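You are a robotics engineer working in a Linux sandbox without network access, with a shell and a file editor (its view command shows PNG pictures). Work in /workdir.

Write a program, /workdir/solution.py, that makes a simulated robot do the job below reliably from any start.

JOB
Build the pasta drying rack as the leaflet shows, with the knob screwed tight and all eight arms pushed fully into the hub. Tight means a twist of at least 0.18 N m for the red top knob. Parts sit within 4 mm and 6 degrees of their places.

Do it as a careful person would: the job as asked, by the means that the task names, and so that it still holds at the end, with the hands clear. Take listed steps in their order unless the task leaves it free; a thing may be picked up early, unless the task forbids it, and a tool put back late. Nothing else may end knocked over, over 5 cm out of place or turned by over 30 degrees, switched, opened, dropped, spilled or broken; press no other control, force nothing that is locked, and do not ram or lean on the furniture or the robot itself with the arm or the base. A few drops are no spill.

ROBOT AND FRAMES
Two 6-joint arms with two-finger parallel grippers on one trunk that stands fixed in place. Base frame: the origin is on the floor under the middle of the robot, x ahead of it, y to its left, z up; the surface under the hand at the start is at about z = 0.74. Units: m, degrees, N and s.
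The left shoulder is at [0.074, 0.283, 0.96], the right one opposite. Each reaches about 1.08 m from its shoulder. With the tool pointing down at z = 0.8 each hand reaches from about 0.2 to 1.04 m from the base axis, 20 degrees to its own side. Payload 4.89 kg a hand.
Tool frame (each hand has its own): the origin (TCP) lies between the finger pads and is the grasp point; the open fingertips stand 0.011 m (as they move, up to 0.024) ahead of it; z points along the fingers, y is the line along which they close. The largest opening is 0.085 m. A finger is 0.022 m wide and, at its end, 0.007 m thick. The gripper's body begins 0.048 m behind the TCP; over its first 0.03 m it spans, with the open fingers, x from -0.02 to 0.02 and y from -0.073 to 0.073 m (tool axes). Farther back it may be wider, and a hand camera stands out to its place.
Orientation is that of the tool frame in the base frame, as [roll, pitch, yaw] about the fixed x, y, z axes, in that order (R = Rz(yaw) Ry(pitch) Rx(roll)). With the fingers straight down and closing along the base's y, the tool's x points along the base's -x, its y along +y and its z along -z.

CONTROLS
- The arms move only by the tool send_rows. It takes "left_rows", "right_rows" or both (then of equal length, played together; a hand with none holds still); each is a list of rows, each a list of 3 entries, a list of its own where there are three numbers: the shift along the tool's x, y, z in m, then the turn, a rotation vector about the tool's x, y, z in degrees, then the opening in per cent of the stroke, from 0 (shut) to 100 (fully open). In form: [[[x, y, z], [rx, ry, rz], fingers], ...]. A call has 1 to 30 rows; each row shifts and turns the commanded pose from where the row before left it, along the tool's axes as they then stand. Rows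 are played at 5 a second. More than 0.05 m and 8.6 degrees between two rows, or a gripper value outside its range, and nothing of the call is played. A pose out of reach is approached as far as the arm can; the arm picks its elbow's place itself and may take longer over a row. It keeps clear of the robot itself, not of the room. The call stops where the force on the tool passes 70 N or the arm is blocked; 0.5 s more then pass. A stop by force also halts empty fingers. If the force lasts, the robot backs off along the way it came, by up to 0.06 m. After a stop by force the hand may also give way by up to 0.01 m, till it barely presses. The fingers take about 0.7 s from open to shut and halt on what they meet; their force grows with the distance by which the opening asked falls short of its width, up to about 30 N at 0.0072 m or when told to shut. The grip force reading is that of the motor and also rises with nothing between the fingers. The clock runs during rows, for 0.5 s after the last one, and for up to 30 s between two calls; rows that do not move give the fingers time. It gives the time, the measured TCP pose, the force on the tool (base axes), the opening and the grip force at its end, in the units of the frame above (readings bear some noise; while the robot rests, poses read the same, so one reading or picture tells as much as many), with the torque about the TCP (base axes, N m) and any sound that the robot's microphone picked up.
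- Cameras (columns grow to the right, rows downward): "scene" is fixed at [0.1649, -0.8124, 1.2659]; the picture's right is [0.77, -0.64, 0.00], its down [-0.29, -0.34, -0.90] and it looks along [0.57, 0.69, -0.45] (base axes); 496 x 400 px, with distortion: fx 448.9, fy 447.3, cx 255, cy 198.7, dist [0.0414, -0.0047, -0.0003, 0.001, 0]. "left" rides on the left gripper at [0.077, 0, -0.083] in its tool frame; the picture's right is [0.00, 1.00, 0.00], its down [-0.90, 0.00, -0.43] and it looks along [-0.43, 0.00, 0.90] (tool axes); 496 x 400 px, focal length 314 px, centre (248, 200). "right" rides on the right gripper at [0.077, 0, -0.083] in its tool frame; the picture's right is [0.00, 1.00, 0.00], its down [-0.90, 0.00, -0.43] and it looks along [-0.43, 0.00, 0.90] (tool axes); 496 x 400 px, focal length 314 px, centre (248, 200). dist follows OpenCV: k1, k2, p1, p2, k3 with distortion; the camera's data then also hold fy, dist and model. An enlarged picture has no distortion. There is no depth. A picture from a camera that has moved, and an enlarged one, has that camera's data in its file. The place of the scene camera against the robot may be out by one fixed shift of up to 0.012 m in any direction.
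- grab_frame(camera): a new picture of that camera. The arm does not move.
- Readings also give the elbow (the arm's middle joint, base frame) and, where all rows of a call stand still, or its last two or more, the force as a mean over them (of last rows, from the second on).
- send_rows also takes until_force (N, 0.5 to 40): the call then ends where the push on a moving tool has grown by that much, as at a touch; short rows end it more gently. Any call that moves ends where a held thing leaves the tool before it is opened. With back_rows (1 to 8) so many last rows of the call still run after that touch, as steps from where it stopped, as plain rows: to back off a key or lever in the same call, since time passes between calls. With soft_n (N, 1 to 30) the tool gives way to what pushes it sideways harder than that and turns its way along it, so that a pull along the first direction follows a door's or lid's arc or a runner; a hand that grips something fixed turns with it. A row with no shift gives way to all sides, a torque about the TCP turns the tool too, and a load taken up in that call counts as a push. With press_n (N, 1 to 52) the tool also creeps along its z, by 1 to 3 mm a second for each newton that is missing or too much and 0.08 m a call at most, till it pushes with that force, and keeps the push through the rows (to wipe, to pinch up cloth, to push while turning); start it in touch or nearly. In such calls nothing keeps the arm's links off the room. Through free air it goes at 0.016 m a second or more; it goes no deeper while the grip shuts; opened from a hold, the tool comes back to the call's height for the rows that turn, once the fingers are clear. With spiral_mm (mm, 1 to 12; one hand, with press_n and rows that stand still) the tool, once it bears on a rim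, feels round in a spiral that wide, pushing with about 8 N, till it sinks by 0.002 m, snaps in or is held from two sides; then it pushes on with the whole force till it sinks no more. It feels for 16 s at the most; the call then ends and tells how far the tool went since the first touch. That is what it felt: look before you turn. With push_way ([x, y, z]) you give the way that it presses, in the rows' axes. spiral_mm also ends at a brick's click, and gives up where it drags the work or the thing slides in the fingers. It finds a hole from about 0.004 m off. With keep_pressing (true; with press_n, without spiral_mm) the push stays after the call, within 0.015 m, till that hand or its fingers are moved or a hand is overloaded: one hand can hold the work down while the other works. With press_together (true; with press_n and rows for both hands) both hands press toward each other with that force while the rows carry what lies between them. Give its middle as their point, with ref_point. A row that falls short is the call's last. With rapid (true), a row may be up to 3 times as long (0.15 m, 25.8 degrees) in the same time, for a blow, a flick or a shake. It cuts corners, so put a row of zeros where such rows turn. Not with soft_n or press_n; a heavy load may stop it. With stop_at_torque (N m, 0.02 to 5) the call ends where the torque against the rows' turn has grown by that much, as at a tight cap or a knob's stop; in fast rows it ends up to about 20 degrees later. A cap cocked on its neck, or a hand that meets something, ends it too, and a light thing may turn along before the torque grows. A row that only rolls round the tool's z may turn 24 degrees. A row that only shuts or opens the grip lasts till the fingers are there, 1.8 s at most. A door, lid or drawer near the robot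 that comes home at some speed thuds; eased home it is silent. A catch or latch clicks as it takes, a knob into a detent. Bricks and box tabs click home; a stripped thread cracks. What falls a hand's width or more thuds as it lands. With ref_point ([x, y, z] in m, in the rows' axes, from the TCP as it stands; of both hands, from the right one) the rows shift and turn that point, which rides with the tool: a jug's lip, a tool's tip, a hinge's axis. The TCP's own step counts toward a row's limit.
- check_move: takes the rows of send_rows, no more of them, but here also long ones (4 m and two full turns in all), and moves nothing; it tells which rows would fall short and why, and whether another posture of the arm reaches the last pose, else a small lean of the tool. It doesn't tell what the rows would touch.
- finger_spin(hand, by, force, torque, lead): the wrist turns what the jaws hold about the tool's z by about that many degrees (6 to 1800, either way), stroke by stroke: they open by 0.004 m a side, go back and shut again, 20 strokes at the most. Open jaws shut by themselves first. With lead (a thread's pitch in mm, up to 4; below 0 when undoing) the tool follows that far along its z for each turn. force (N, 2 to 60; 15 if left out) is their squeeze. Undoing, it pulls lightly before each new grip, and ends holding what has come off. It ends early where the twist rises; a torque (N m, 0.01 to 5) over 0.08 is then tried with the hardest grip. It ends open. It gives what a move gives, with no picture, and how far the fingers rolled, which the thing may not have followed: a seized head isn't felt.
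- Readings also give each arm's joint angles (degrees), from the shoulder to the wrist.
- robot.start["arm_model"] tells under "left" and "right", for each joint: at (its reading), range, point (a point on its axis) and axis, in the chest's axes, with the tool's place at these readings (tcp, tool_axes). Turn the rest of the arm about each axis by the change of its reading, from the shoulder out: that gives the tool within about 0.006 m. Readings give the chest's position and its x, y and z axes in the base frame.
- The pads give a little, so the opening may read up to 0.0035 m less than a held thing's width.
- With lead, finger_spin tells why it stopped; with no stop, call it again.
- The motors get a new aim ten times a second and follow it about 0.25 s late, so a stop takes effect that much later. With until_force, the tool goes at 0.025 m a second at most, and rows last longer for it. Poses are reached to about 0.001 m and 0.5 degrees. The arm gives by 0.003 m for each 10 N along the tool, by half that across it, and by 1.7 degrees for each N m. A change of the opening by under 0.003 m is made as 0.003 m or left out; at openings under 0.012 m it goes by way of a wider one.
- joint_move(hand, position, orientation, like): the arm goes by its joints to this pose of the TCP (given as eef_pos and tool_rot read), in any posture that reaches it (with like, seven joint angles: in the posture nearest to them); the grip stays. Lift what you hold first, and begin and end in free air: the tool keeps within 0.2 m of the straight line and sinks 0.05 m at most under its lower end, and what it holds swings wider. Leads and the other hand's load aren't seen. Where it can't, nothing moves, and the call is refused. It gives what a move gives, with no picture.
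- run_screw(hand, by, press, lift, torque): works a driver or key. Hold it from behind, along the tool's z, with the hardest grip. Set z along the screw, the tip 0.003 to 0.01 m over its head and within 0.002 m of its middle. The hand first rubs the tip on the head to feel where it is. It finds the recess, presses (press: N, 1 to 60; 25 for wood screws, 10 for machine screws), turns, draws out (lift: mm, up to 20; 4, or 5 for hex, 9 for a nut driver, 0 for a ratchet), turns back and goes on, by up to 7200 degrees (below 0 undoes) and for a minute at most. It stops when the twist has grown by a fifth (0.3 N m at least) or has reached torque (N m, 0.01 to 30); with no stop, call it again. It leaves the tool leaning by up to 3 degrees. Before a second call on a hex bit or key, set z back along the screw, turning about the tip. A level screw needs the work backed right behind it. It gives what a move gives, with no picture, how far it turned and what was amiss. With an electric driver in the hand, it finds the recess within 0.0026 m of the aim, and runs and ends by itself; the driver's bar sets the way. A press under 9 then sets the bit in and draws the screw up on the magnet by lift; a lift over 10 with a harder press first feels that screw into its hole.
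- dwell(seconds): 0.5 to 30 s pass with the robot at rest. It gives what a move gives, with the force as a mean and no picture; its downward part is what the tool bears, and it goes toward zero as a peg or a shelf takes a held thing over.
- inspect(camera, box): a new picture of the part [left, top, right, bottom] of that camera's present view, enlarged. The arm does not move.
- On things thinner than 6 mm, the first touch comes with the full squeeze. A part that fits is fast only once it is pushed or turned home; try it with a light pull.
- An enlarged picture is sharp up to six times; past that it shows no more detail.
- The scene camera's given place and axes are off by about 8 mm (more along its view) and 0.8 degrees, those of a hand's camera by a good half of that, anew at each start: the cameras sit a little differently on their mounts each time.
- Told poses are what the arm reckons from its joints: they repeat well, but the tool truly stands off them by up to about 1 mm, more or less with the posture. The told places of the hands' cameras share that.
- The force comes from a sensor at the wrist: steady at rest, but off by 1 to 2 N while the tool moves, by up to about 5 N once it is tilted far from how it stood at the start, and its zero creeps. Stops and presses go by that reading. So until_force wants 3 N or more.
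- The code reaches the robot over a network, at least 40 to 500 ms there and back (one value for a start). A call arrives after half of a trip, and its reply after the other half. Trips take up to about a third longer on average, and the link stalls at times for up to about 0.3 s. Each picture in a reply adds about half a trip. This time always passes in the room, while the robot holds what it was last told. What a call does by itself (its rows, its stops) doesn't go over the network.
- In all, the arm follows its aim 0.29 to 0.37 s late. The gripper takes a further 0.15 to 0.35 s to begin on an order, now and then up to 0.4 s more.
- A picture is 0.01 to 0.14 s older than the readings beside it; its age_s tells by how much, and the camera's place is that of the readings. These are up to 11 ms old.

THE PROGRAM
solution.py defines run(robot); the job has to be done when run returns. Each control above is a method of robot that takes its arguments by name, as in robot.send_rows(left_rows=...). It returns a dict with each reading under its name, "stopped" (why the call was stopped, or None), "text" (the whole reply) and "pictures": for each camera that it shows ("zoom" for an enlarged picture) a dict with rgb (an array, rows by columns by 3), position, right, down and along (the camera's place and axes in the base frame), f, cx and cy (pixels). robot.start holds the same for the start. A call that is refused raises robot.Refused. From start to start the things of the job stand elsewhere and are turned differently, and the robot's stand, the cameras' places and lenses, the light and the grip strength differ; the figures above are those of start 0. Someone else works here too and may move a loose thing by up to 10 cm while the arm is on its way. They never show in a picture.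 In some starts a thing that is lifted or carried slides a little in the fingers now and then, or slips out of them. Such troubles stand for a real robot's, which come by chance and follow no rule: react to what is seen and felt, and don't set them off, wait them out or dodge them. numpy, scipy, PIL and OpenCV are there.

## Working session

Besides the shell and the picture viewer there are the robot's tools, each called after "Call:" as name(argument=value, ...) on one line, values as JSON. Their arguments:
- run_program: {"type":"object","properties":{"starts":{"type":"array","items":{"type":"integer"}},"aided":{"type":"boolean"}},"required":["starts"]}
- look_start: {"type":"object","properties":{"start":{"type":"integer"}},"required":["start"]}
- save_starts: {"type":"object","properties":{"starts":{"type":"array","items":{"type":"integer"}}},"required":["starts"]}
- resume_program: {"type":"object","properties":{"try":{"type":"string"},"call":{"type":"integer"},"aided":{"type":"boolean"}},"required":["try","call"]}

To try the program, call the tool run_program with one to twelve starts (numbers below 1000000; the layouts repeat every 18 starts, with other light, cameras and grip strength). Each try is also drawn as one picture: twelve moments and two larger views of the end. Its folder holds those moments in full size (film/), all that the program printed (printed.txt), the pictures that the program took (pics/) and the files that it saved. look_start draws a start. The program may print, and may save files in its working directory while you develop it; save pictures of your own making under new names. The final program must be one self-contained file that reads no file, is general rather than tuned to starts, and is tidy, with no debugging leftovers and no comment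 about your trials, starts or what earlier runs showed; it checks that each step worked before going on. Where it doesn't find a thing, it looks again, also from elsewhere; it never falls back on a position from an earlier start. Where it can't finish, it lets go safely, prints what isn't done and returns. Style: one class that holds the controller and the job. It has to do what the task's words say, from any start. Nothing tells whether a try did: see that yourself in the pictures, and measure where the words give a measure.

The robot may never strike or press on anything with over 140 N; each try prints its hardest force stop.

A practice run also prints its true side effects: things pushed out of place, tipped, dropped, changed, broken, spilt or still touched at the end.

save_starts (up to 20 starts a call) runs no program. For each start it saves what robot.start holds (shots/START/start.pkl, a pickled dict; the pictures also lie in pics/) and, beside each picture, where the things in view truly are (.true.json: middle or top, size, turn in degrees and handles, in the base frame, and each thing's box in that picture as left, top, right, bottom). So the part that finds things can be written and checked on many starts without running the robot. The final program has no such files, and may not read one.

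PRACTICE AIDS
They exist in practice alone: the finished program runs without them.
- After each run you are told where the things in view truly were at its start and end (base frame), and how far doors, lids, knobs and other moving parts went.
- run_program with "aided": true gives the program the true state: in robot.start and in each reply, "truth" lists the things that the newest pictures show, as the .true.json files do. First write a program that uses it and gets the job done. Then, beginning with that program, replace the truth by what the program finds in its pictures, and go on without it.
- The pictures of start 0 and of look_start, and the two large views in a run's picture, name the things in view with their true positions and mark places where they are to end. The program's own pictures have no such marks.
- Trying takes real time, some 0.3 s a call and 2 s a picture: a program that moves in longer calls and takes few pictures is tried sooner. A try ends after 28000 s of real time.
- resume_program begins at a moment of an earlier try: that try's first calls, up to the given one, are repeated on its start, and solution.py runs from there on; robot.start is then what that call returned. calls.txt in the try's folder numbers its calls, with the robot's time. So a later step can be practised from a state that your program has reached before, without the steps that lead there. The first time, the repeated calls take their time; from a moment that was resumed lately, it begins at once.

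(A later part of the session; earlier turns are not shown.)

```bash
cd /workdir && cat src/f_controller.py
```

```text
# ---------------------------------------------------------------- the controller and the job

TABLE_HEIGHT, SITE_RADIUS = 0.74, 0.128
SIDE = {"left": 1, "right": -1}
PARKED = {"left": tool_down((0.42, 0.36, 1.10)), "right": tool_down((0.42, -0.46, 1.10))}
SURVEY = {"left": (0.38, 0.09), "right": (-0.48, -0.19)}
FACING = 90.0  # the heading of the hub's hole that takes the next arm
HOLD_TILT, ARM_TILT, POST_TILT = -22, -12, 32
KNOB_TWIST, PROOF_TWIST = 0.28, 0.21
OVERTRAVEL = 0.012  # the give of both hands at a push of about 25 N
PATIENCE = 6  # setbacks in a row before giving up

# For each part of the stack: the part that it is lined up with, the height over its place at which it meets
# the rack, the turn after which it looks the same, and the tilt of the hand that watches.
STACK = {
    "upper foot": Record(onto="lower foot", entry=0.028, symmetry=180, watch=-30),
    "post": Record(onto="upper foot", entry=0.027, symmetry=90, watch=-30),
    "hub": Record(onto="post", entry=0.052, symmetry=90, watch=-55),
    "collar": Record(onto="hub", entry=0.024, symmetry=15, watch=-55),
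    "knob": Record(onto="hub", entry=0.005, symmetry=15, watch=-55),
}

Setback = RuntimeError  # raised where a step does not go as planned


class RackBuilder:
    """The right hand stacks the parts while the left one watches; then it holds the hub for the arms."""

    def __init__(self, robot):
        self.robot, self.reply = robot, robot.start
        self.aim = {hand: self.tool(hand) for hand in SIDE}
        self.asked = dict.fromkeys(SIDE, STROKE)
        self.held = dict.fromkeys(SIDE)
        self.bracing = dict.fromkeys(SIDE, False)
        self.lens = robot.start["pictures"]
        self.gain = {hand: colour_gain(self.lens[hand]["rgb"]) for hand in SIDE}
        self.mount_error = dict.fromkeys(SIDE, pose())
        self.table = Record(height=TABLE_HEIGHT, inside=None)
        self.wall = np.zeros((0, 3))
        self.fixtures, self.loose, self.built = [], [], []
        self.rack, self.pivot = None, None
        self.tight, self.setbacks = False, 0

    # ------------------------------------------------------------ moving

    def tool(self, hand):
        axes = Rotation.from_euler("xyz", self.reply[hand + "_tool_rot"], degrees=True).as_matrix()
        return pose(self.reply[hand + "_eef_pos"], axes)

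    def opening(self, hand):
        return self.reply[hand + "_opening"]

    def send(self, hand, poses, **options):
        """Plays the poses as rows; says whether the force or torque asked for has stopped them."""
        for first in range(0, len(poses), 30):
            rows, last = [], self.aim[hand]
            for each in poses[first:first + 30]:
                rows.append([apply(inverse(last), each[:3, 3]).tolist(), rotation_vector(last, each).tolist(),
                             100 * self.asked[hand] / STROKE])
                last = each
            self.reply = self.robot.send_rows(**{hand + "_rows": rows}, **options)
            tool, stopped = self.tool(hand), self.reply["stopped"]
            short = length(tool[:3, 3] - last[:3, 3]) > 0.008 or length(rotation_vector(tool, last)) > 4
            self.aim[hand] = tool if stopped or short or "press_n" in options else last
            if stopped and (not options or "left the tool" in stopped):
                raise Setback(stopped)
            if stopped:
                return True
        return False

    def move(self, hand, goal, step=0.045, **options):
        return self.send(hand, straight(self.aim[hand], goal, step), **options)

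    def grip(self, hand, opening):
        self.asked[hand] = min(opening, STROKE)
        self.send(hand, [self.aim[hand]])

    def things(self):
        return [*self.fixtures, *self.loose, *self.built]

    def obstacles(self, things, *more):
        return cKDTree(np.vstack([self.wall, *map(skin, things), *more]))

    def arm_and_load(self, hand, tool):
        load = [apply(tool, skin(self.held[hand]))] if self.held[hand] else []
        return np.vstack([arm_points(hand, tool, self.opening(hand)), *load])

    def clearance(self, hand, tool, opening, around, load=None):
        """The least gap between the arm, with its load, and the obstacles; below zero where it can't be."""
        joints = joints_for(hand, tool, -2)
        heights = hand_heights(tool, opening) - self.table.height
        if joints is None or heights[0] < -0.001:
            return -1.0
        centres, radii = link_balls(hand, joints)
        gaps = [(around.query(centres, distance_upper_bound=0.12)[0] - radii).min(),
                (centres[:, 2] - radii).min() - self.table.height, heights[2:].min()]
        near = around.query_ball_point(apply(tool, (0.01, 0, -0.065)), 0.14)
        if near:
            gaps.append(hand_gaps(tool, opening, around.data[near]).min())
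        if load:
            points = apply(tool, skin(load)[::11])
            gaps += [around.query(points, distance_upper_bound=0.06)[0].min() - 0.003,
                     points[:, 2].min() - self.table.height]
        return min(gaps)

    def route(self, hand, goal, around, margin):
        """A free way to the goal: directly, or else higher up and nearer to the robot."""
        start, opening = self.aim[hand], max(self.asked[hand], self.opening(hand))

        def gap(tool):
            return self.clearance(hand, tool, opening, around, self.held[hand])

        def free(tool, enough, growth):
            return gap(tool) >= min(enough, *(room - 0.002 + growth * length(tool[:3, 3] - end[:3, 3])
                                              for end, room in ends))

        def detour(tool, height, inward):
            back = unit((apply(MIRROR[hand], SHOULDER) - tool[:3, 3]) * (1, 1, 0))
            return shift(max(self.table.height + height - tool[2, 3], 0) * Z + inward * back) @ tool

        ends = [(start, max(gap(start), -0.005)), (goal, gap(goal))]
        if ends[1][1] < margin:
            return None
        for care, (early, late), height in product(((0.02, 0.2), (0.008, 0.03)),
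                                                   ((0, 0), (0.12, 0), (0, 0.12), (0.15, 0.15), (0.3, 0.3)),
                                                   (0, 0.14, 0.22, 0.3, 0.38, 0.46, 0.56)):
            up, over = detour(start, height, early), detour(goal, height, late)
            joints = joints_for(hand, up, -2), joints_for(hand, over)
            if joints[0] is None or joints[1] is None:
                continue
            poses = straight(start, up) if not np.allclose(start, up) else []
            poses += by_joints(hand, *joints) + (straight(over, goal) if not np.allclose(over, goal) else [])
            if all(free(each, *care) for each in poses):
                return poses
        return None

    def reach(self, hand, goals, *reserved, margin=0.003):
        """Goes to the first of the goals that has a free way and gives its number, or None."""
        other = OTHER[hand]
        around = self.obstacles(self.things(), self.arm_and_load(other, self.aim[other]), *reserved)
        for number, goal in enumerate(goals):
            poses = self.route(hand, goal, around, margin)
            if poses:
                self.send(hand, [*poses, goal])
                return number
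        return None

    def travel(self, hand, goals, *reserved):
        number = self.reach(hand, goals, *reserved)
        if number is None:
            raise Setback(f"the {hand} hand has no free way")
        if length(self.aim[hand][:3, 3] - goals[number][:3, 3]) > 0.012:
            raise Setback(f"the {hand} hand fell short of its goal")
        return number

    def release(self, hand):
        """Lets go of the rack, if the hand is bracing it."""
        if self.bracing[hand]:
            self.bracing[hand] = False
            self.grip(hand, self.opening(hand) + 0.02)
            self.move(hand, self.aim[hand] @ shift(-0.07 * Z))

    def park(self, hand):
        self.release(hand)
        if not np.allclose(self.aim[hand], PARKED[hand], atol=0.01):
            self.travel(hand, [PARKED[hand]])

    # ------------------------------------------------------------ looking

    def look(self, hand, points=None):
        """A view from the hand's camera, enlarged on the given points."""
        if points is None:
            picture = self.robot.grab_frame(camera=hand)["pictures"][hand]
        else:
            whole = self.lens[hand]
            size = np.array(whole["rgb"].shape[1::-1])
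            camera = Record(at=self.aim[hand] @ MOUNT @ self.mount_error[hand], focus=whole["f"],
                            centre=np.array([whole["cx"], whole["cy"]]))
            pixels = np.clip(project(camera, points), 0, size)
            half = size / 2 * np.clip(((np.ptp(pixels, axis=0) + 40) / size).max(), 0.3, 1)
            centre = np.clip((pixels.min(0) + pixels.max(0)) / 2, half, size - half)
            box = np.r_[centre - half, centre + half].round().astype(int).tolist()
            picture = self.robot.inspect(camera=hand, box=box)["pictures"]["zoom"]
        view = make_view(picture, self.gain[hand], self.mount_error[hand], self.opening(hand))
        view.hand, other = hand, OTHER[hand]
        view.cover.append(Record(shape=hand_shape(self.opening(other)), at=self.aim[other]))
        return view

    def watch(self, hand, spot, distance, tilt, yaws, zoom=None, reserved=()):
        """Views of a place from about these headings, as far as the hand can get there."""
        self.asked[hand], views = STROKE, []
        for yaw in yaws:
            goals = [looking_at(spot, distance + farther, yaw + aside, tilt + steeper)
                     for steeper, farther, aside in product((0, -12, 15, 30), (0, 0.06, 0.12), (0, -15, 15, -30))]
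            if self.reach(hand, goals, *reserved, margin=0.018) is not None:
                views.append(self.look(hand, zoom))
        return views

    def overview(self, hand):
        """Views of the hand's half of the table from above."""
        self.park(OTHER[hand])
        self.asked[hand], views = STROKE, []
        for y in SURVEY[hand]:
            place = np.array([0.67 - 0.02 * (self.setbacks % 3), y, self.table.height + 0.4])
            self.travel(hand, [tool_down(place + offset, tilt=15) for offset in (0, 0.04 * Z, -0.06 * Y, 0.06 * Y)])
            views.append(self.look(hand))
        return views

    def calibrate(self, hand, views):
        """Finds how the hand's camera sits on its mount, by looking at the parts from several sides."""
        marks = []
        for view in views:
            wanted = {"post": 1, "lower foot": 1, "upper foot": 1, "hub": 1, "knob": 1, "arm": 8}
            marks += [mark for mark in search([view], self.table, wanted, [*self.fixtures, *marks], least_rise=15)
                      if mark.match > 0.8 and mark.seen > 20]
        if len(marks) < 2:
            raise Setback(f"the {hand} camera sees too few parts")
        for mark in marks:
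            mark.at = shift((self.table.height - skin(mark)[:, 2].min()) * Z) @ mark.at
        places = np.array([middle(mark) for mark in marks])
        crowding = np.exp(-(length(places[:, None] - places) / 0.15) ** 2).sum(1)
        target = places[(crowding - 12 * length(places[:, :2] - (0.66, 0.2 * SIDE[hand]))).argmax()]
        for distance, yaw, tilt in ((0.26, 100, 40), (0.32, 0, -15), (0.2, 0, 15), (0.26, -100, 40)):
            if self.reach(hand, [looking_at(target, distance, yaw, tilt - less) for less in (0, 15, 30)]) is not None:
                views.append(self.look(hand))
        for reaches in ((0.016, 0.012, 0.008, 0.005, 0.003), (0.003, 0.0015, 0.0008, 0.0005)):
            error = fit([(mark, lying_freedom(mark, 10, least_rise=2)) for mark in marks], views, reaches,
                        adrift=views, drift=(8, 0.86))
            self.mount_error[hand] = self.mount_error[hand] @ error
            marks = [mark for mark in marks if mark.match > 0.6]
            if len(marks) < 2:
                raise Setback(f"the {hand} camera's views do not agree")
        return marks

    def map_room(self, views, height):
        """Finds the table, the leaflet on it and the wall along its left edge."""
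        self.table = find_table(views, height)
        edge = GRID[self.table.inside > 0][:, 1].max() + 0.012
        self.wall = np.array([(x, edge, z) for x in np.arange(0.1, 1.3, 0.015) for z in np.arange(0.7, 1.5, 0.015)])
        leaflet = find_leaflet(views, self.table)
        self.fixtures = [leaflet] if leaflet else []

    def take_stock(self):
        """Calibrates both cameras, finds all that is on the table and chooses where the rack is to stand."""
        self.mount_error = dict.fromkeys(SIDE, pose())
        views, heights = [], []
        for hand in SIDE:
            own = self.overview(hand)
            views += own
            self.map_room(views, self.table.height)
            heights += [skin(mark)[:, 2].min() for mark in self.calibrate(hand, own)]
        self.map_room(views, np.percentile(heights, 35))
        self.find_loose(views)
        self.choose_site()

    def missing(self):
        return {kind: count - sum(thing.kind == kind for thing in self.things()) for kind, count in KIT.items()}

    def find_loose(self, views):
        """Finds the tray, the block and the loose parts; looks from more places if any part is missing."""
        for again in (False, True):
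            for hand in SIDE if again else ():
                self.park(OTHER[hand])
                for x, y, yaw in ((0.55, 0.4, 0), (0.88, 0.35, 30), (0.85, 0.05, -30), (0.6, 0.08, -60)):
                    spot = np.array([x, y * SIDE[hand] - 0.07, self.table.height])
                    views = views + self.watch(hand, spot, 0.33, 5, [yaw * SIDE[hand]])
            self.loose = []
            leaflet = [thing for thing in self.fixtures if thing.kind == "leaflet"]
            found = search(views, self.table, dict(self.missing(), tray=1, block=1), [*leaflet, *self.built])
            self.loose = [thing for thing in found if thing.kind in KIT]
            fixtures = {thing.kind: thing for thing in (*self.fixtures, *found) if thing.kind not in KIT}
            self.fixtures = list(fixtures.values())
            self.note("stock", views[0], *found)
            if not any(self.missing().values()):
                break

    def confirm(self, hand, thing, close=False):
        """Measures a thing afresh from where the hand is; says whether it is still there."""
        view, cover = self.look(hand, skin(thing)), without(self.things(), thing)
        if close:
            seen = part(thing.kind, thing.at)
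            fit([(seen, lying_freedom(seen, 2, 1))], [view], (0.003, 0.0015, 0.0006), cover)
        else:
            seen = best_reading(thing, [view], cover)
        self.note("confirm", view, seen)
        if seen.match < 0.55 or seen.seen < 20:
            return False
        thing.at = seen.at
        return True

    def note(self, *args):
        pass

    # ------------------------------------------------------------ picking up and putting down

    def free_grips(self, hand, thing, around, tilts=(0,), leans=(0,), suits=None):
        """The grips on a thing that the hand can make without touching anything else, the best first."""
        free = []
        for grip in grips(thing, self.table.height, tilts, leans):
            if suits and not suits(thing, grip):
                continue
            ends = [joints_for(hand, grip.tool @ shift(-back * Z), 2) for back in (0, LOOK_BACK)]
            if ends[0] is None or ends[1] is None:
                continue
            for spare in (0.024, 0.016, 0.009):
                grip.hand, grip.opening = hand, min(grip.width + spare, STROKE)
                gaps = [self.clearance(hand, grip.tool @ shift(-back * Z), grip.opening, around)
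                        for back in (0, 0.03, 0.07, LOOK_BACK)]
                if min(gaps) > (0.003 if spare > 0.01 else 0.001) and gaps[-1] > 0.008:
                    grip.cost += 60 * (0.024 - spare) + 100 * max(0.012 - min(gaps), 0) + abs(ends[0][5]) / 400
                    free.append(grip)
                    break
        return sorted(free, key=lambda grip: grip.cost)

    def take(self, thing, options):
        """Goes to a thing by one of these grips, looks at it from close by and shuts the fingers on it."""
        first = self.setbacks % len(options)
        for grip in options[first:] + options[:first]:
            hand = grip.hand
            self.asked[hand] = grip.opening
            if self.reach(hand, [grip.tool @ shift(-LOOK_BACK * Z)]) is not None:
                break
        else:
            raise Setback(f"there is no free way to the {thing.kind}")
        stood = thing.at[2, 2]
        if not self.confirm(hand, thing) or abs(thing.at[2, 2] - stood) > 0.5:
            raise Setback(f"the {thing.kind} does not lie as it did")
        tool = min((each.tool for each in grips(thing, self.table.height, [grip.tilt], [grip.lean])), default=grip.tool,
                   key=lambda at: length((at - grip.tool)[:3, 3]) + length(rotation_vector(at, grip.tool)) / 500)
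        self.move(hand, tool @ shift(-0.04 * Z))
        self.move(hand, tool, until_force=6)
        if length(self.aim[hand][:3, 3] - tool[:3, 3]) > 0.004 or not self.confirm(hand, thing, close=True):
            self.move(hand, tool @ shift(-LOOK_BACK * Z))
            raise Setback(f"the {thing.kind} is not between the fingers")
        self.grip(hand, 0)
        self.loose, self.built = without(self.loose, thing), without(self.built, thing)
        self.held[hand] = Record(kind=thing.kind, shape=thing.shape, at=inverse(self.aim[hand]) @ thing.at,
                                 width=grip.width, origin=thing.at)
        return grip

    def pick(self, thing, options):
        grip = self.take(thing, options)
        self.move(grip.hand, shift(0.055 * Z) @ self.aim[grip.hand], step=0.02)
        self.check_hold(grip.hand)
        return grip

    def holds(self, hand):
        return -0.005 < self.opening(hand) - self.held[hand].width < 0.004

    def check_hold(self, hand):
        if not self.holds(hand):
            raise Setback(f"the {self.held[hand].kind} is not in the fingers as it should be")

    def let_go(self, hand, spare=0.014, back=0.07):
        """Opens the fingers and draws them back; gives the thing that they held."""
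        held, self.held[hand] = self.held[hand], None
        thing = part(held.kind, self.aim[hand] @ held.at)
        self.grip(hand, max(held.width, self.opening(hand)) + spare)
        self.move(hand, self.aim[hand] @ shift(-back * Z))
        return thing

    def put_down(self, hand, places):
        """Puts the held thing down at the first of these poses that it can get to."""
        tools = [at @ inverse(self.held[hand].at) for at in places]
        tool = tools[self.travel(hand, [shift(0.055 * Z) @ each for each in tools])]
        self.check_hold(hand)
        self.move(hand, shift(0.025 * Z) @ tool)
        self.move(hand, shift(-0.0005 * Z) @ tool, step=0.003, until_force=4)
        self.loose.append(self.let_go(hand, spare=0.01))
        return self.loose[-1]

    # ------------------------------------------------------------ making room

    def choose_site(self):
        """Chooses a place for the rack that both hands reach and from which little has to be moved."""
        places = GRID[(abs(GRID - (0.69, -0.13)) < (0.1, 0.16)).all(-1)]
        index = cells(places)
        costs = 8 * length(places - (0.69, -0.13)) + 1000 * np.maximum(SITE_RADIUS - self.table.inside[index], 0)
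        for thing in self.things():
            room = room_around([thing])[index]
            if thing.kind not in KIT:
                costs += 1000 * np.maximum((0.19 if thing.kind == "leaflet" else SITE_RADIUS + 0.01) - room, 0)
            elif thing.kind != "lower foot":
                costs += room < SITE_RADIUS + 0.005
        self.rack = shift(*places[costs.argmin()], self.table.height)

    def room_for_rack(self, kind):
        """Points on what the rack, and the hand on it, will take up by the time that a part is fetched."""
        if kind in (*FEET, "post"):
            return np.zeros((0, 3))
        rings = [(radius, 28) for radius in range(10, 115, 10)] + [(30, z) for z in range(28, 305, 8)]
        rings += [(radius, z) for radius in range(35, 160, 10) for z in (234, 250)] if kind == "arm" else []
        points = self.rack[:3, 3] + np.vstack([ring(radius, z, 64) for radius, z in rings])
        if kind == "arm":
            points = np.vstack([points, arm_points("right", self.hub_grip(self.rack, 0), STROKE)])
        return points

    def working_grips(self, thing, around):
        """The grips from which a part can go to its seat."""
        hand = "left" if thing.kind == "arm" else "right"
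        tilt = {"arm": ARM_TILT, "post": POST_TILT}.get(thing.kind, 0)
        return self.free_grips(hand, thing, around, [tilt], suits=fit_for_work)

    def any_grips(self, thing, others):
        """The best grip of each sort on a part, with either hand."""
        around, sorts = self.obstacles(others), {}
        for leans in ((0,), (-25, -9, 9, 25)):
            for hand in SIDE:
                for grip in self.free_grips(hand, thing, around, (0, -20, 20, -33, 35, 57), leans):
                    sorts.setdefault((hand, grip.tilt, grip.lean, grip.tool[:3, 0] @ thing.at[:3, 2] > 0), grip)
            if len(sorts) > 3:
                break
        return sorted(sorts.values(), key=lambda grip: grip.cost)

    def burden(self, thing):
        return [other for other in without(self.loose, thing) if lies_on(other, thing)]

    def better_places(self, thing, grip):
        """A few poses to which this grip can bring a part, and at which it is ready for its turn."""
        others = without(self.things(), thing)
        flat, held = laid_down(thing, grip), inverse(thing.at) @ grip.tool
        if flat[2, 2] < -0.7:
            return []
        now, later = self.obstacles(others), self.obstacles(others, self.room_for_rack(thing.kind))
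        room = np.minimum.reduce([room_around(others), self.table.inside - 0.03,
                                  length(GRID - self.rack[:2, 3]) - SITE_RADIUS])
        toppled = thing.kind not in ("arm", "post") and flat[2, 2] < 0.7
        found, failed = [], 0
        for at in free_spots(thing, flat, room, self.rack[:3, 3] + (0.36 if thing.kind == "arm" else -0.28) * Y):
            tools = [shift(0.006 * Z) @ at @ held, at @ held @ shift(-0.07 * Z), shift(0.055 * Z) @ at @ held]
            if all(joints_for(grip.hand, tool, 4) is not None for tool in tools) and all(
                    self.clearance(grip.hand, tool, grip.width + 0.01, now) > 0.008 for tool in tools):
                if toppled or any(each.cost < 1.6 for each in self.working_grips(part(thing.kind, at), later)):
                    found.append(at)
                else:
                    failed += 1
            if len(found) == 3 or failed > (30 if found else 400):
                break
        return found

    def put_aside(self, thing, tried=()):
        """Moves a part to a better place, or first another one that hinders that; says whether it found a way."""
        hinderers, others = self.burden(thing), without(self.things(), thing)
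        options = [] if hinderers else self.any_grips(thing, others)
        for grip in options[self.setbacks:] + options[:self.setbacks]:
            places = self.better_places(thing, grip)
            if places:
                self.release(grip.hand)
                self.park(OTHER[grip.hand])
                before = thing.at
                self.pick(thing, [grip])
                self.put_down(grip.hand, [at @ turn(Z, rotation_vector(before, thing.at)[2]) for at in places])
                return True
        if not hinderers and not options:
            own = cKDTree(skin(thing))
            nearest = sorted(without(self.loose, thing), key=lambda other: own.query(skin(other))[0].min())
            hinderers = next((nearest[:count] for count in (1, 2, 3)
                              if self.any_grips(thing, without(others, *nearest[:count]))), [])
        return any(self.put_aside(other, (*tried, thing)) for other in without(hinderers, *tried))

    def clear_site(self):
        """Moves away what lies where the rack turns, and what could not be taken later on."""
        def on_site(thing):
            return thing.kind != "lower foot" and length(skin(thing)[:, :2] - self.rack[:2, 3]).min() < SITE_RADIUS

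        def awkward(thing):
            around = self.obstacles(self.fixtures, self.room_for_rack(thing.kind))
            return on_site(thing) or not self.working_grips(thing, around)

        for _ in range(len(self.loose)):
            if not any(map(self.put_aside, filter(awkward, self.loose))):
                break
        if any(map(on_site, self.loose)):
            raise Setback("the rack's place can't be cleared")

    def choose(self, kind):
        """A loose part of this kind and the grips for it; what hinders is moved first."""
        for _ in range(5):
            things = sorted((thing for thing in self.loose if thing.kind == kind),
                            key=lambda thing: length(middle(thing) - self.rack[:3, 3]))
            for thing in things:
                around = self.obstacles(without(self.things(), thing), self.room_for_rack(kind))
                options = [] if self.burden(thing) else self.working_grips(thing, around)
                if options:
                    return thing, options
            if not any(map(self.put_aside, things)):
                break
        raise Setback(f"no {kind} can be taken" if things else f"no {kind} is to be seen")
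```

```bash
cd /workdir && cat src/g_job.py
```

```text
    # ------------------------------------------------------------ keeping track of the rack

    def fitted(self, kind):
        return [thing for thing in self.built if thing.kind == kind]

    def add(self, kind, seat, hole=None):
        """Enters a part as being on the rack; it counts as home once it has been seen there."""
        thing = part(kind, self.rack @ seat)
        thing.seat, thing.offset, thing.hole, thing.home = seat, pose(), hole, False
        self.built.append(thing)
        return thing

    def place_rack(self, at):
        self.rack = shift(at[:3, 3]) @ turn(Z, heading(at[:3, 0]))
        for thing in self.built:
            thing.at = self.rack @ thing.seat @ thing.offset

    def measure(self, base, views, other=None, slack=None, hand="right"):
        """Measures the rack by one of its parts, and another part in the same views; says whether they were seen."""
        pivot = shift(middle(base))
        movable = [(base, freedom(pivot, (3, 3, 1), (0.05, 0.05, 2)))] + ([(other, slack)] if other else [])
        locate(movable, views, without(self.things(), base, other), [view for view in views if view.hand != hand])
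        for view in views:
            self.note("measure", view, *[thing for thing, _ in movable])
        found, seen = other.at if other else None, all(thing.match > 0.45 and thing.seen > 20 for thing, _ in movable)
        self.place_rack(base.at @ inverse(base.seat @ base.offset) if seen else self.rack)
        if other:
            other.at = found
        return seen

    def judge(self, thing):
        """Takes over the measured pose of a part on the rack, and tells from it whether the part is home."""
        thing.offset = inverse(self.rack @ thing.seat) @ thing.at
        along = apply(thing.offset, thing.shape.middle)[2] - thing.shape.middle[2]
        thing.home = along < 0.0025 and angle(thing.offset[:3, 2], Z) < 4
        self.note("judge", None, thing, along)
        if thing.home:
            thing.at, thing.offset = self.rack @ thing.seat, pose()

    def play(self, thing):
        """The freedom of a part that is on the rack, but may not be home."""
        return freedom(thing.at, (1.5, 1.5, 4), (1.5, 1.5, 0.01 if thing.kind in ("arm", "collar", "knob") else 1.5))

    def find_rack(self, views):
        """Finds the rack afresh: where it stood, or else wherever a foot is to be seen."""
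        body = joined([(thing.kind, thing.seat) for thing in self.built if thing.home])
        readings = []
        for at in chain([self.rack], foot_places(views, self.table)):
            readings.append(Record(kind="rack", shape=body, at=at))
            locate([(readings[-1], freedom(at, (6, 6, 1), (0.05, 0.05, 4)))], views, self.fixtures)
            if readings[0].match > 0.6:
                break
        best = max(readings, key=lambda each: each.match)
        self.note("rack", views[-1], best)
        if best.match < 0.4:
            raise Setback("the rack is not to be seen")
        self.place_rack(best.at)

    def find_on_rack(self, views):
        """Looks whether a part that is not known to be home has stayed on the rack."""
        self.built = [thing for thing in self.built if thing.home]
        kind = next((kind for kind in SEATS if not self.fitted(kind)), "arm")
        places = [(arm_seat(hole), hole) for hole in self.free_holes()] if kind == "arm" else [(self.seat(kind), None)]
        for seat, hole in places:
            readings = [part(kind, self.rack @ seat @ shift(height * Z))
                        for height in np.arange(0, STACK[kind].entry if kind in STACK else HOLE_DEPTH, 0.007)]
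            for each in readings:
                locate([(each, self.play(each))], views, [*self.fixtures, *self.built])
            best = max(readings, key=lambda each: each.match)
            self.note("on_rack", views[-1], best)
            if best.match > 0.45 and best.seen > 30:
                thing = self.add(kind, seat, hole)
                thing.at = best.at
                self.judge(thing)

    def look_again(self):
        """Finds the rack and all the loose parts afresh."""
        if len(self.built) < 2:
            self.built = []
        views = [view for hand in ("right", "left") for view in self.overview(hand)]
        if self.built:
            self.find_rack(views)
            top = max(skin(thing)[:, 2].max() for thing in self.built)
            close = self.watch("left", np.r_[self.rack[:2, 3], top - 0.03], 0.3, -25, (-100, -10))
            views += close
            self.find_rack(views)
            self.find_on_rack(views)
        self.find_loose(views)

    # ------------------------------------------------------------ the feet, the post and what goes on it

    def seat(self, kind):
        """Where a part is to be put; the knob first rests on the start of its thread."""
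        return shift(THREAD_LENGTH * Z) @ SEATS[kind] if kind == "knob" and not self.tight else SEATS[kind]

    def lay_foot(self):
        thing, options = self.choose("lower foot")
        self.park("left")
        self.pick(thing, options)
        yaw = heading(thing.at[:3, 0])
        site = shift(self.rack[:3, 3])
        foot = self.put_down("right", [site @ turn(Z, yaw + more) for more in (0, 40, -40, 90, -90)])
        self.move("right", shift(0.04 * Z) @ self.aim["right"])
        foot.at = site @ turn(Z, heading(foot.at[:3, 0]))
        if not self.confirm("right", foot) or length(foot.at[:3, 3] - site[:3, 3]) > 0.015:
            raise Setback("the lower foot does not lie in its place")
        self.loose = without(self.loose, foot)
        self.place_rack(foot.at)
        self.add("lower foot", pose()).home = True

    def in_hand(self, hand, tool):
        """The held part in the base frame, and the freedom that it has between the pads."""
        held = self.held[hand]
        long = held.kind in ("arm", "post") and abs(held.at[2, 2]) < 0.9
        x = unit(held.at[:3, 2] * (1, 0, 1)) if long else X
        pivot = tool @ pose((0, 0, 0.018), np.c_[x, Y, np.cross(x, Y)])
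        roll = 10 if long and held.kind == "post" else 0.01 if long else 1
        return part(held.kind, tool @ held.at), freedom(pivot, (5, 1, 3), (roll, 4, 1))

    def line_up(self, step, seat):
        """Measures the held part against the rack from the side and from above, and moves it over its seat."""
        hand, held = "right", self.held["right"]
        for _ in range(3):
            spot = apply(self.rack @ seat, (0.5 * step.entry + 0.01) * Z)
            zoom = spot + cuboid((-55,) * 3, (55,) * 3)
            seated = self.rack @ seat @ inverse(held.at)
            swept = [self.arm_and_load(hand, seated), arm_points(hand, seated @ shift(-0.08 * Z), STROKE)]
            views = self.watch("left", spot, 0.21, step.watch, (-10, -100), zoom, swept)
            views.append(self.look(hand, zoom))
            self.check_hold(hand)
            thing, slack = self.in_hand(hand, views[-1].tool)
            if not self.measure(self.fitted(step.onto)[0], views, thing, slack):
                raise Setback(f"the {held.kind} or the {step.onto} is not where it should be")
            held.at = inverse(views[-1].tool) @ thing.at
            goal = shift((step.entry + 0.006) * Z) @ self.rack @ seat @ inverse(held.at)
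            if length((goal - self.aim[hand])[:2, 3]) < 0.005 and length(rotation_vector(goal, self.aim[hand])) < 6:
                self.move(hand, goal, step=0.01)
                return zoom
            self.move(hand, shift(0.012 * Z) @ goal, step=0.01)
        raise Setback(f"the {held.kind} does not stay still in the fingers")

    def lower_onto(self, hand, seat):
        """Lowers the held part to its seat, easing it past edges that catch; says whether it got there."""
        goal = self.rack @ seat @ inverse(self.held[hand].at)
        self.move(hand, shift(-0.004 * Z) @ goal, step=0.002, until_force=6)
        for force in (10, 14, 18, None):
            self.note("lowered", None, self.tool(hand)[2, 3] - goal[2, 3])
            if self.tool(hand)[2, 3] - goal[2, 3] < 0.0022:
                return True
            if force:
                start, phases = self.aim[hand], np.linspace(0, 2 * np.pi, 17)[1:]
                wiggle = [about(self.rack[:3, 3], turn(Z, force / 5 * np.sin(phase)))
                          @ shift(0.0007 * np.sin(2 * phase), 0.0007 * np.sin(3 * phase), 0) @ start for phase in phases]
                self.send(hand, wiggle, press_n=force, push_way=(-start[2, :3]).tolist())
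        return False

    def stack(self, kind):
        """Sets a part onto the rack, or again if it is there but not home."""
        hand, step = "right", STACK[kind]
        if self.fitted(kind):
            thing = self.fitted(kind)[0]
            options = self.free_grips(hand, thing, self.obstacles(without(self.things(), thing)))
            if not options:
                raise Setback(f"the {kind} is not home and can't be taken again")
        else:
            thing, options = self.choose(kind)
        self.park("left")
        self.pick(thing, options)

        def over(seat):
            return shift((step.entry + 0.018) * Z) @ self.rack @ seat @ inverse(self.held[hand].at)

        seats = [self.seat(kind) @ turn(Z, roll) for roll in range(0, 360, step.symmetry)]
        seats = [seat for seat in seats if joints_for(hand, shift(-(step.entry + 0.02) * Z) @ over(seat), 6) is not None]
        seats.sort(key=lambda seat: angle((over(seat) @ MOUNT)[:3, 2] * (1, 1, 0), turn(Z, 75)[:3, 0]))
        seat = seats[self.travel(hand, [over(seat) for seat in seats])]
        for _ in range(3):
            zoom = self.line_up(step, seat)
            if self.lower_onto(hand, seat):
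                break
            self.move(hand, over(seat), step=0.01)
        else:
            raise Setback(f"the {kind} does not go home")
        self.let_go(hand, spare=0.02, back=0.08)
        thing = self.add(kind, seat)
        views = [self.look("left", zoom), self.look(hand, zoom)]
        if not self.measure(self.fitted(step.onto)[0], views, thing, self.play(thing)):
            raise Setback(f"the {kind} is not to be seen on the rack")
        self.judge(thing)
        if not thing.home:
            raise Setback(f"the {kind} is not home")

    def brace_foot(self, reserved):
        """The left hand takes hold of the end of a foot."""
        around = self.obstacles(self.things(), self.arm_and_load("right", self.aim["right"]), reserved)
        options = [grip for kind in FEET for foot in self.fitted(kind) for grip in self.free_grips(
            "left", foot, around, (-20, 20, 35), suits=lambda foot, grip: length(grip.point - middle(foot)) > 0.07)]
        options.sort(key=lambda grip: grip.cost)
        self.asked["left"] = 0.06
        grip = options[self.travel("left", [grip.tool @ shift(-0.07 * Z) for grip in options], reserved)]
        self.bracing["left"] = True
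        self.move("left", grip.tool @ shift(-0.03 * Z))
        stopped = self.move("left", grip.tool, until_force=6)
        if not stopped:
            self.grip("left", 0)
        if stopped or abs(self.opening("left") - grip.width) > 0.004:
            raise Setback("the foot is not between the fingers")

    def tighten(self):
        """Screws the knob down while the left hand holds the rack, and tries its twist."""
        hand, knob = "right", self.fitted("knob")[0]
        knob.home = False
        tool = tool_down(apply(knob.at, 0.029 * Z), 60)
        self.asked[hand] = 0.05
        self.travel(hand, [shift(0.05 * Z) @ tool])
        if not self.measure(self.fitted("hub")[0], [self.look(hand, skin(self.fitted("hub")[0]))]):
            raise Setback("the hub is not where it should be")
        tool = tool_down(apply(knob.at, 0.029 * Z), 60)
        self.brace_foot(apply(tool, np.vstack([ring(radius, -z, 48) for radius in (75, 105) for z in (50, 80, 120)])))
        self.bracing[hand] = True
        self.move(hand, tool, until_force=6)
        for _ in range(5):
            self.reply = self.robot.finger_spin(hand=hand, by=1800, force=15, torque=KNOB_TWIST, lead=THREAD_PITCH_MM)
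            self.aim[hand] = self.tool(hand)
            if self.reply["stopped"]:
                break
        self.grip(hand, 0)
        start = self.aim[hand]
        firm = self.send(hand, [start @ turn(Z, 0.5 * row) for row in range(1, 31)], stop_at_torque=PROOF_TWIST)
        self.release(hand)
        self.release("left")
        knob.seat, knob.offset = SEATS["knob"], pose()
        self.place_rack(self.rack)
        views = self.watch("left", middle(knob), 0.21, -60, [-100], middle(knob) + cuboid((-45,) * 3, (45,) * 3))
        if views and self.measure(self.fitted("hub")[0], views, knob, self.play(knob), hand="left"):
            self.tight = firm and apply(inverse(self.rack @ knob.seat), middle(knob))[2] - knob.shape.middle[2] < 0.002
            self.note("knob", None, firm, apply(inverse(self.rack @ knob.seat), middle(knob)) - knob.shape.middle)
        self.place_rack(self.rack)
        if not self.tight:
            raise Setback("the knob is not tight")
        knob.home = True

    # ------------------------------------------------------------ the arms

    def free_holes(self):
        return [hole for hole in range(8) if all(thing.hole != hole for thing in self.built)]

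    def turn_to_go(self, hole):
        """How far the rack has to be turned, clockwise, for a hole to face the left hand."""
        return (heading((self.rack @ arm_seat(hole))[:3, 2]) - FACING + 10) % 360 - 10

    def hub_grip(self, rack, turned):
        """The right hand's pose on the top of two flats of the hub, so far short of the end of a turn."""
        top = apply(rack @ SEATS["hub"], (HUB_HEIGHT - 0.0065) * Z)
        return tool_down(top, FACING + turned, HOLD_TILT) @ shift(-fingertip(2 * HUB_RADIUS) * Z)

    def turn_rack(self, degrees):
        """Takes the hub afresh, turns the rack clockwise, which can't undo the knob, and keeps hold."""
        hand = "right"
        if self.opening(hand) < 2 * HUB_RADIUS + 0.008:
            self.grip(hand, 0.08)
            self.send(hand, [shift(0.008 * Z) @ self.hub_grip(self.pivot, back) for back in np.linspace(0, degrees, 7)])
        self.bracing[hand] = True
        if self.move(hand, self.hub_grip(self.pivot, degrees), until_force=6):
            raise Setback("the fingers do not go over the hub")
        self.grip(hand, 0)
        if abs(self.opening(hand) - 2 * HUB_RADIUS) > 0.004:
            raise Setback("the hub is not between the fingers")
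        self.send(hand, [self.hub_grip(self.pivot, back) for back in np.linspace(degrees, 0, 9)[1:]])
        self.place_rack(self.rack @ turn(Z, -degrees))

    def present(self, hole):
        """Turns the rack until a hole faces the left hand; the right hand then holds the hub."""
        if not self.bracing["right"]:
            self.park("left")
            hub = self.fitted("hub")[0]
            self.asked["right"] = 0.08
            self.travel("right", [shift(0.07 * Z) @ self.hub_grip(self.rack, (self.turn_to_go(hole) + 10) % 45 - 10)])
            if not self.measure(hub, [self.look("right", skin(hub))]):
                raise Setback("the hub is not where it should be")
            self.pivot, first = self.rack, (self.turn_to_go(hole) + 10) % 45 - 10
            self.move("right", shift(0.025 * Z) @ self.hub_grip(self.pivot, first))
            self.turn_rack(first)
        for _ in range(round(self.turn_to_go(hole) / 45)):
            self.turn_rack(45)

    def view_hub(self, hole, arm=None):
        """Measures the held hub with the left camera, and an arm that is in it."""
        hub, seat = self.fitted("hub")[0], self.rack @ arm_seat(hole)
        self.asked["left"] = STROKE
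        self.travel("left", [tool_down(apply(seat, out * Z) + 0.095 * Z, FACING - 180, ARM_TILT) for out in (0.09, 0.11)])
        view = self.look("left", np.vstack([skin(thing) for thing in (hub, arm) if thing]))
        if not self.measure(hub, [view], arm, arm and self.play(arm), hand="left"):
            raise Setback("the arm is not to be seen in the hub" if arm else "the hub is not where it should be")

    def arm_pose(self, hole, out):
        """The left hand's pose for the held arm to be so far out of its seat."""
        axis = self.held["left"].at[:3, 2]
        down = unit(Z - axis[2] * axis)
        held = pose(self.held["left"].at[:3, 3], np.c_[down, np.cross(axis, down), axis])
        return self.rack @ arm_seat(hole) @ shift(out * Z) @ inverse(held)

    def see_held_arm(self):
        """Measures how the arm lies in the left hand's fingers; gives how far that has changed."""
        view, held = self.look("left"), self.held["left"]
        self.check_hold("left")
        thing, slack = self.in_hand("left", view.tool)
        locate([(thing, slack)], [view], self.things())
        self.note("held", view, thing)
        if thing.match < 0.5:
            raise Setback("the arm does not lie well in the fingers")
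        before, held.at = held.at, inverse(view.tool) @ thing.at
        return length((before - held.at)[:3, 3])

    def push_arm(self, hole):
        """Brings the held arm in front of a hole and pushes it in, against the give of both hands."""
        hand, seat = "left", self.rack @ arm_seat(hole)
        self.travel(hand, [self.arm_pose(hole, HOLE_DEPTH + 0.035)])
        for _ in range(3):
            for _ in range(3):
                if self.see_held_arm() < 0.004:
                    break
                self.move(hand, self.arm_pose(hole, HOLE_DEPTH + 0.035), step=0.012)
            self.move(hand, self.arm_pose(hole, HOLE_DEPTH + 0.005), step=0.012)
            holding = self.tool("right")
            self.move(hand, self.arm_pose(hole, 0.003), step=0.002)
            self.note("plateau", None, self.reply["left_wrist_force"])
            self.move(hand, self.arm_pose(hole, -OVERTRAVEL), step=0.002)
            left_over = (self.tool(hand) - self.arm_pose(hole, 0) + holding - self.tool("right"))[:3, 3] @ seat[:3, 2]
            self.note("pushed", None, left_over, self.reply["left_wrist_force"])
            self.move(hand, self.arm_pose(hole, left_over), step=0.004)
            self.see_held_arm()
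            out = (self.tool(hand) - self.arm_pose(hole, 0) + holding - self.tool("right"))[:3, 3] @ seat[:3, 2]
            self.note("out", None, out, self.reply["left_wrist_force"])
            if out < HOLE_DEPTH - 0.006:
                return
            self.move(hand, self.arm_pose(hole, HOLE_DEPTH + 0.035), step=0.005)
        raise Setback("the arm does not go into the hub")

    def press_home(self, arm):
        """Presses on the ball of an arm with the sides of the fingers."""
        hand, ball = "left", apply(arm.at, ARM_LENGTH * Z)
        outward = arm.at[:3, 2]
        tool = tool_down(ball + 0.011 * outward + 0.014 * Z, FACING - 180)
        out = apply(arm.offset, np.zeros(3))[2]
        self.asked[hand] = 0.004
        self.travel(hand, [shift(0.02 * outward) @ tool])
        self.move(hand, shift(-(out + 1.5 * OVERTRAVEL) * outward) @ tool, step=0.002)
        self.note("pressed", None, out, self.reply["left_wrist_force"])
        self.move(hand, shift(0.02 * outward) @ tool, step=0.006)
        arm.offset = pose()
        self.place_rack(self.rack)

    def fit_arm(self):
        """Pushes the next arm into the hub, or one again that is not home."""
        arm = next((arm for arm in self.fitted("arm") if not arm.home), None)
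        hole = arm.hole if arm else min(self.free_holes(), key=self.turn_to_go)
        thing, options = (None, None) if arm else self.choose("arm")
        self.present(hole)
        if not arm:
            self.view_hub(hole)
            self.pick(thing, options)
            self.push_arm(hole)
            self.let_go("left", back=0.04)
            arm = self.add("arm", arm_seat(hole), hole)
        for again in (True, True, False):
            self.view_hub(hole, arm)
            self.judge(arm)
            if arm.home:
                return
            if again:
                self.press_home(arm)
        raise Setback("the arm is not fully in the hub")

    # ------------------------------------------------------------ the whole job

    def to_do(self):
        """The steps that are left, in the order of the leaflet, as (words, method, arguments)."""
        home = [thing.kind for thing in self.built if thing.home]
        steps = [] if "lower foot" in home else [("lay down the lower foot", self.lay_foot, ())]
        steps += [(f"fit the {kind}", self.stack, (kind,)) for kind in STACK if kind not in home]
        steps += [] if self.tight else [("tighten the knob", self.tighten, ())]
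        return steps + [(f"push in arm {number + 1}", self.fit_arm, ()) for number in range(home.count("arm"), 8)]

    def free_hands(self):
        """Puts back what the hands hold and lets go of the rack."""
        for hand in SIDE:
            if self.held[hand]:
                self.grip(hand, 0)
                if self.opening(hand) > 0.004:
                    self.put_down(hand, [self.held[hand].origin])
                else:
                    self.held[hand] = None
                    self.move(hand, self.aim[hand] @ shift(-0.03 * Z))
        for hand in SIDE:
            self.release(hand)

    def build(self):
        troubled, fewest = False, len(self.to_do())
        while self.to_do() and self.setbacks < PATIENCE:
            try:
                if troubled:
                    self.free_hands()
                if self.rack is None:
                    self.take_stock()
                elif troubled:
                    self.look_again()
                troubled = False
                for _, step, arguments in self.to_do()[:1]:
                    self.clear_site()
                    step(*arguments)
                    if len(self.to_do()) < fewest:
                        fewest, self.setbacks = len(self.to_do()), 0
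                    self.note("done", None, _)
            except (Setback, ValueError, self.robot.Refused) as trouble:
                print(f"Setback: {trouble}.")
                troubled, self.setbacks = True, self.setbacks + 1

    def finish(self):
        """Takes the hands clear and says what is not done."""
        for action in (self.free_hands, lambda: self.park("left"), lambda: self.park("right")):
            try:
                action()
            except (Setback, self.robot.Refused) as trouble:
                print(f"Setback: {trouble}.")
        undone = [words for words, _, _ in self.to_do()]
        print("Not done: " + ", ".join(undone) + "." if undone else "The rack is built.")


def run(robot):
    builder = RackBuilder(robot)
    try:
        builder.build()
    finally:
        builder.finish()
```

```bash
cd /workdir && cat dev/harness.py dev/full.py dev/x9.py dev/mk.sh dev/sum.py; ls runs; nproc; free -g
```

```text
import time, traceback
LOG=[None]
def log(*a):
    if LOG[0] is None: LOG[0]=open('log.txt','a')
    print(*a,file=LOG[0],flush=True)
class Tap:
    """Counts and logs calls (development only)."""
    def __init__(s,robot,n=0): s._r=robot; s.start=robot.start; s.Refused=robot.Refused; s.n=n; s.truth=robot.start.get('truth'); s.t=robot.start.get('time_s',0)
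    def __getattr__(s,name):
        f=getattr(s._r,name)
        def call(**k):
            r=f(**k); s.n+=1; s.t=r.get('time_s',s.t)
            if r.get('truth'): s.truth=r['truth']
            if name not in('grab_frame','inspect'):
                h='left' if 'left_rows' in k or k.get('hand')=='left' else 'right'
                extra={a:b for a,b in k.items() if not a.endswith('_rows') and a!='push_way'}
                log(f"    [{s.n}] t={s.t} {h[0].upper()}{len(k.get(h+'_rows',[]))}",(np.array(r[h+'_eef_pos'])*1000).round().astype(int),'F',np.round(r[h+'_wrist_force']).astype(int),f"o={r[h+'_opening']*1000:.1f}",extra or '',brief(r))
            return r
        return call
def brief(r):
    t=[l for l in r['text'].split('\n') if l.strip() and not l.startswith(('left_','right_','chest','time_s','left joints','right joints'))]
    return ' | '.join(t)[:300]
def off_truth(thing,truth):
    c=[(length(middle(thing)-q['centre']),q) for q in truth or [] if NAMES.get(q['name'],'').split()[-1:]==thing.kind.split()[-1:]]
    if not c: return ''
    q=min(c,key=lambda a:a[0])[1]; m=apply(thing.at,0.1126*Z) if thing.kind=='post' else middle(thing)
    return ' err'+str(((m-q['centre'])*1000).round(1))
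class Dev(RackBuilder):
    shots=0; saving=True; stop_after=None; steps_done=0
    def note(s,name,view,*things):
        s.shots+=1
        parts=[t for t in things if hasattr(t,'kind')]
        log(f'  [{s.robot.n}] {name}',getattr(view,'hand',''),' '.join((f"{t.kind}:{getattr(t,'match',0):.2f}/{getattr(t,'seen',0)}"+(off_truth(t,s.robot.truth) if name!='stock' else '')) if hasattr(t,'kind') else str(np.round(np.array(t)*(1000 if np.abs(t).max()<0.2 else 1),1)) if isinstance(t,(float,np.ndarray,list)) else str(t) for t in things))
        if view is not None and s.saving:
            save(f'v{s.robot.n:03d}_{s.shots%10}{name}.jpg',overlay(view,parts,2,cover=[t for t in s.things() if not any(length(middle(t)-middle(u))<0.01 for u in parts)]))
        if name=='done':
            s.steps_done+=1; s.checkpoint(str(s.robot.n))
            if s.stop_after and s.stop_after in things[0]: raise KeyboardInterrupt
    def take_stock(s):
        super().take_stock(); s.checkpoint('stock'); log('  site',s.rack[:3,3].round(3),'table',s.table.height,s.missing())
        if s.stop_after=='stock': raise KeyboardInterrupt
    def put_aside(s,thing,tried=()):
        log('  aside',thing.kind,middle(thing).round(3)); return super().put_aside(thing,tried)
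    def free_hands(s):
        log('  FREE HANDS'); super().free_hands()
    def checkpoint(s,name):
        d={k:v for k,v in s.__dict__.items() if k not in('robot',)}
        pickle.dump((s.robot.n,d),open(f'ck_{name}.pkl','wb')); log('CHECKPOINT',name,'call',s.robot.n,'t',s.reply['time_s'])
    @classmethod
    def restore(cls,robot,path):
        n,d=pickle.load(open(path,'rb')); s=cls.__new__(cls); s.__dict__.update(d); s.robot=Tap(robot,n); s.stop_after=None; return s
    def go(s,stop_after=None):
        s.stop_after=stop_after
        try: s.build()
        except KeyboardInterrupt: print('stopped after',stop_after,'t',s.robot.t); return
        except Exception: print('\n'.join(l[:150] for l in traceback.format_exc().split('\n') if '^^' not in l)[-700:]); log(traceback.format_exc()); return
        s.finish(); print('t',s.robot.t,'calls',s.robot.n)
_print=print
def print(*a,**k):
    _print(*a,**k)
    if 'file' not in k: log('PRINT',*a)
def dv(t): return (np.sqrt(np.diag(t.doubt))*[1e3,1e3,1e3,57,57,57]).round(2)
def run(robot):
    Dev(Tap(robot)).go()
class X9(Dev):
    def ft(s,h):
        r=s.reply; return np.r_[r.get(h+'_mean force',r[h+'_wrist_force']),r[h+'_torque']]
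    def push_arm(s,hole):
        h='left'; seat=s.rack@arm_seat(hole); out=seat[:3,2]
        v=s.look(h); est=part('arm',s.tool(h)@s.held[h].at)
        q=min([q for q in s.robot.truth if q['name']=='drying arm'],key=lambda q:length(middle(est)-q['centre']))
        print('ARM est mid',(middle(est)*1000).round(1),'ballz',round(1000*apply(est.at,0.132*Z)[2],1),'yaw',round(heading(est.at[:3,2]),1),'true',q['centre'],q['foot_top_z'],q['yaw'],q['tilt'],'hub',[(q['centre'],q['yaw']) for q in s.robot.truth if 'hub' in q['name']],(s.rack[:3,3]*1000).round(1),round(heading(out),1))
        s.send(h,[s.aim[h]]*4); f0=s.ft(h); r0=s.ft('right'); hold=s.tool('right'); seated=s.arm_pose(hole,0)
        for d in np.arange(0.018,-0.02,-0.002):
            s.send(h,straight(s.aim[h],s.arm_pose(hole,d),0.0011)+[s.arm_pose(hole,d)]*3)
            f=s.ft(h)-f0; given=(hold-s.tool('right'))[:3,3]@out; lo=(s.tool(h)-seated)[:3,3]@out+given
            tip=apply(s.tool(h)@s.held[h].at,np.zeros(3))-s.tool(h)[:3,3]
            print(f' {d*1000:.0f} lo {lo*1000:.1f} g {given*1000:.1f} F',f[:3].round(1),'Mtip',(f[3:]-np.cross(tip,f[:3])).round(2))
            if f[:3]@out>24: break
        if lo<0.004:
            s.move(h,s.arm_pose(hole,0),step=0.003); return True
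        raise KeyboardInterrupt
def run(robot):
    b=X9.restore(robot,'/workdir/runs/022_start38/'+CK); b.go('arm 3')
CK='ck_242.pkl'
#!/bin/bash
# usage: dev/mk.sh [experiment.py]
cd /workdir
if [ -n "$1" ]; then cat src/*.py > solution.py; echo >> solution.py; cat dev/tools.py dev/harness.py "$@" >> solution.py; else cat src/*.py > solution.py; fi
python3 -m py_compile solution.py && wc -l solution.py
import sys,glob,re,numpy as np
for d in sorted(glob.glob(f'/workdir/runs/{sys.argv[1]}_*'),key=lambda d:int(d.split('start')[1])):
    L=open(d+'/log.txt').read().split('\n')
    f=lambda key:[l for l in L if re.match(r'  \[\d+\] '+key,l)]
    F=lambda l:float(l.split('[')[-1].strip('] ').split()[1])
    print(d.split('_')[1],'plateau',[round(F(l)) for l in f('plateau')],'end',[round(F(l)) for l in f('pushed')],'lo',[round(float(l.split()[2])) for l in f('pushed')],'out',[round(float(l.split()[2])) for l in f('out')])
    print('    judge',' '.join(l.split()[-1] for l in f('judge')),'| lowered',' '.join(l.split()[-1] for l in f('lowered')),'| pressed',len(f('pressed')),'| aside',len([l for l in L if l.startswith('  aside')]))
002_start0
003_start0
004_start0
005_start0
006_start0
006_start1
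006_start2
006_start3
006_start4
006_start5
006_start6
006_start7
006_start8
007_start10
007_start11
007_start12
007_start13
007_start14
007_start15
007_start16
007_start17
007_start9
008_start0
009_start0
009_start17
009_start19
009_start21
009_start22
009_start23
009_start25
009_start27
009_start29
009_start31
010_start0
011_start0
012_start0
013_start0
014_start0
015_start0
016_start0
017_start0
018_start0
019_start0
020_start0
021_start0
022_start0
022_start38
023_start38
024_start40
024_start41
024_start42
024_start43
024_start44
024_start45
2
               total        used        free      shared  buff/cache   available
Mem:               3           0           3           0           0           3
Swap:              0           0           0
```

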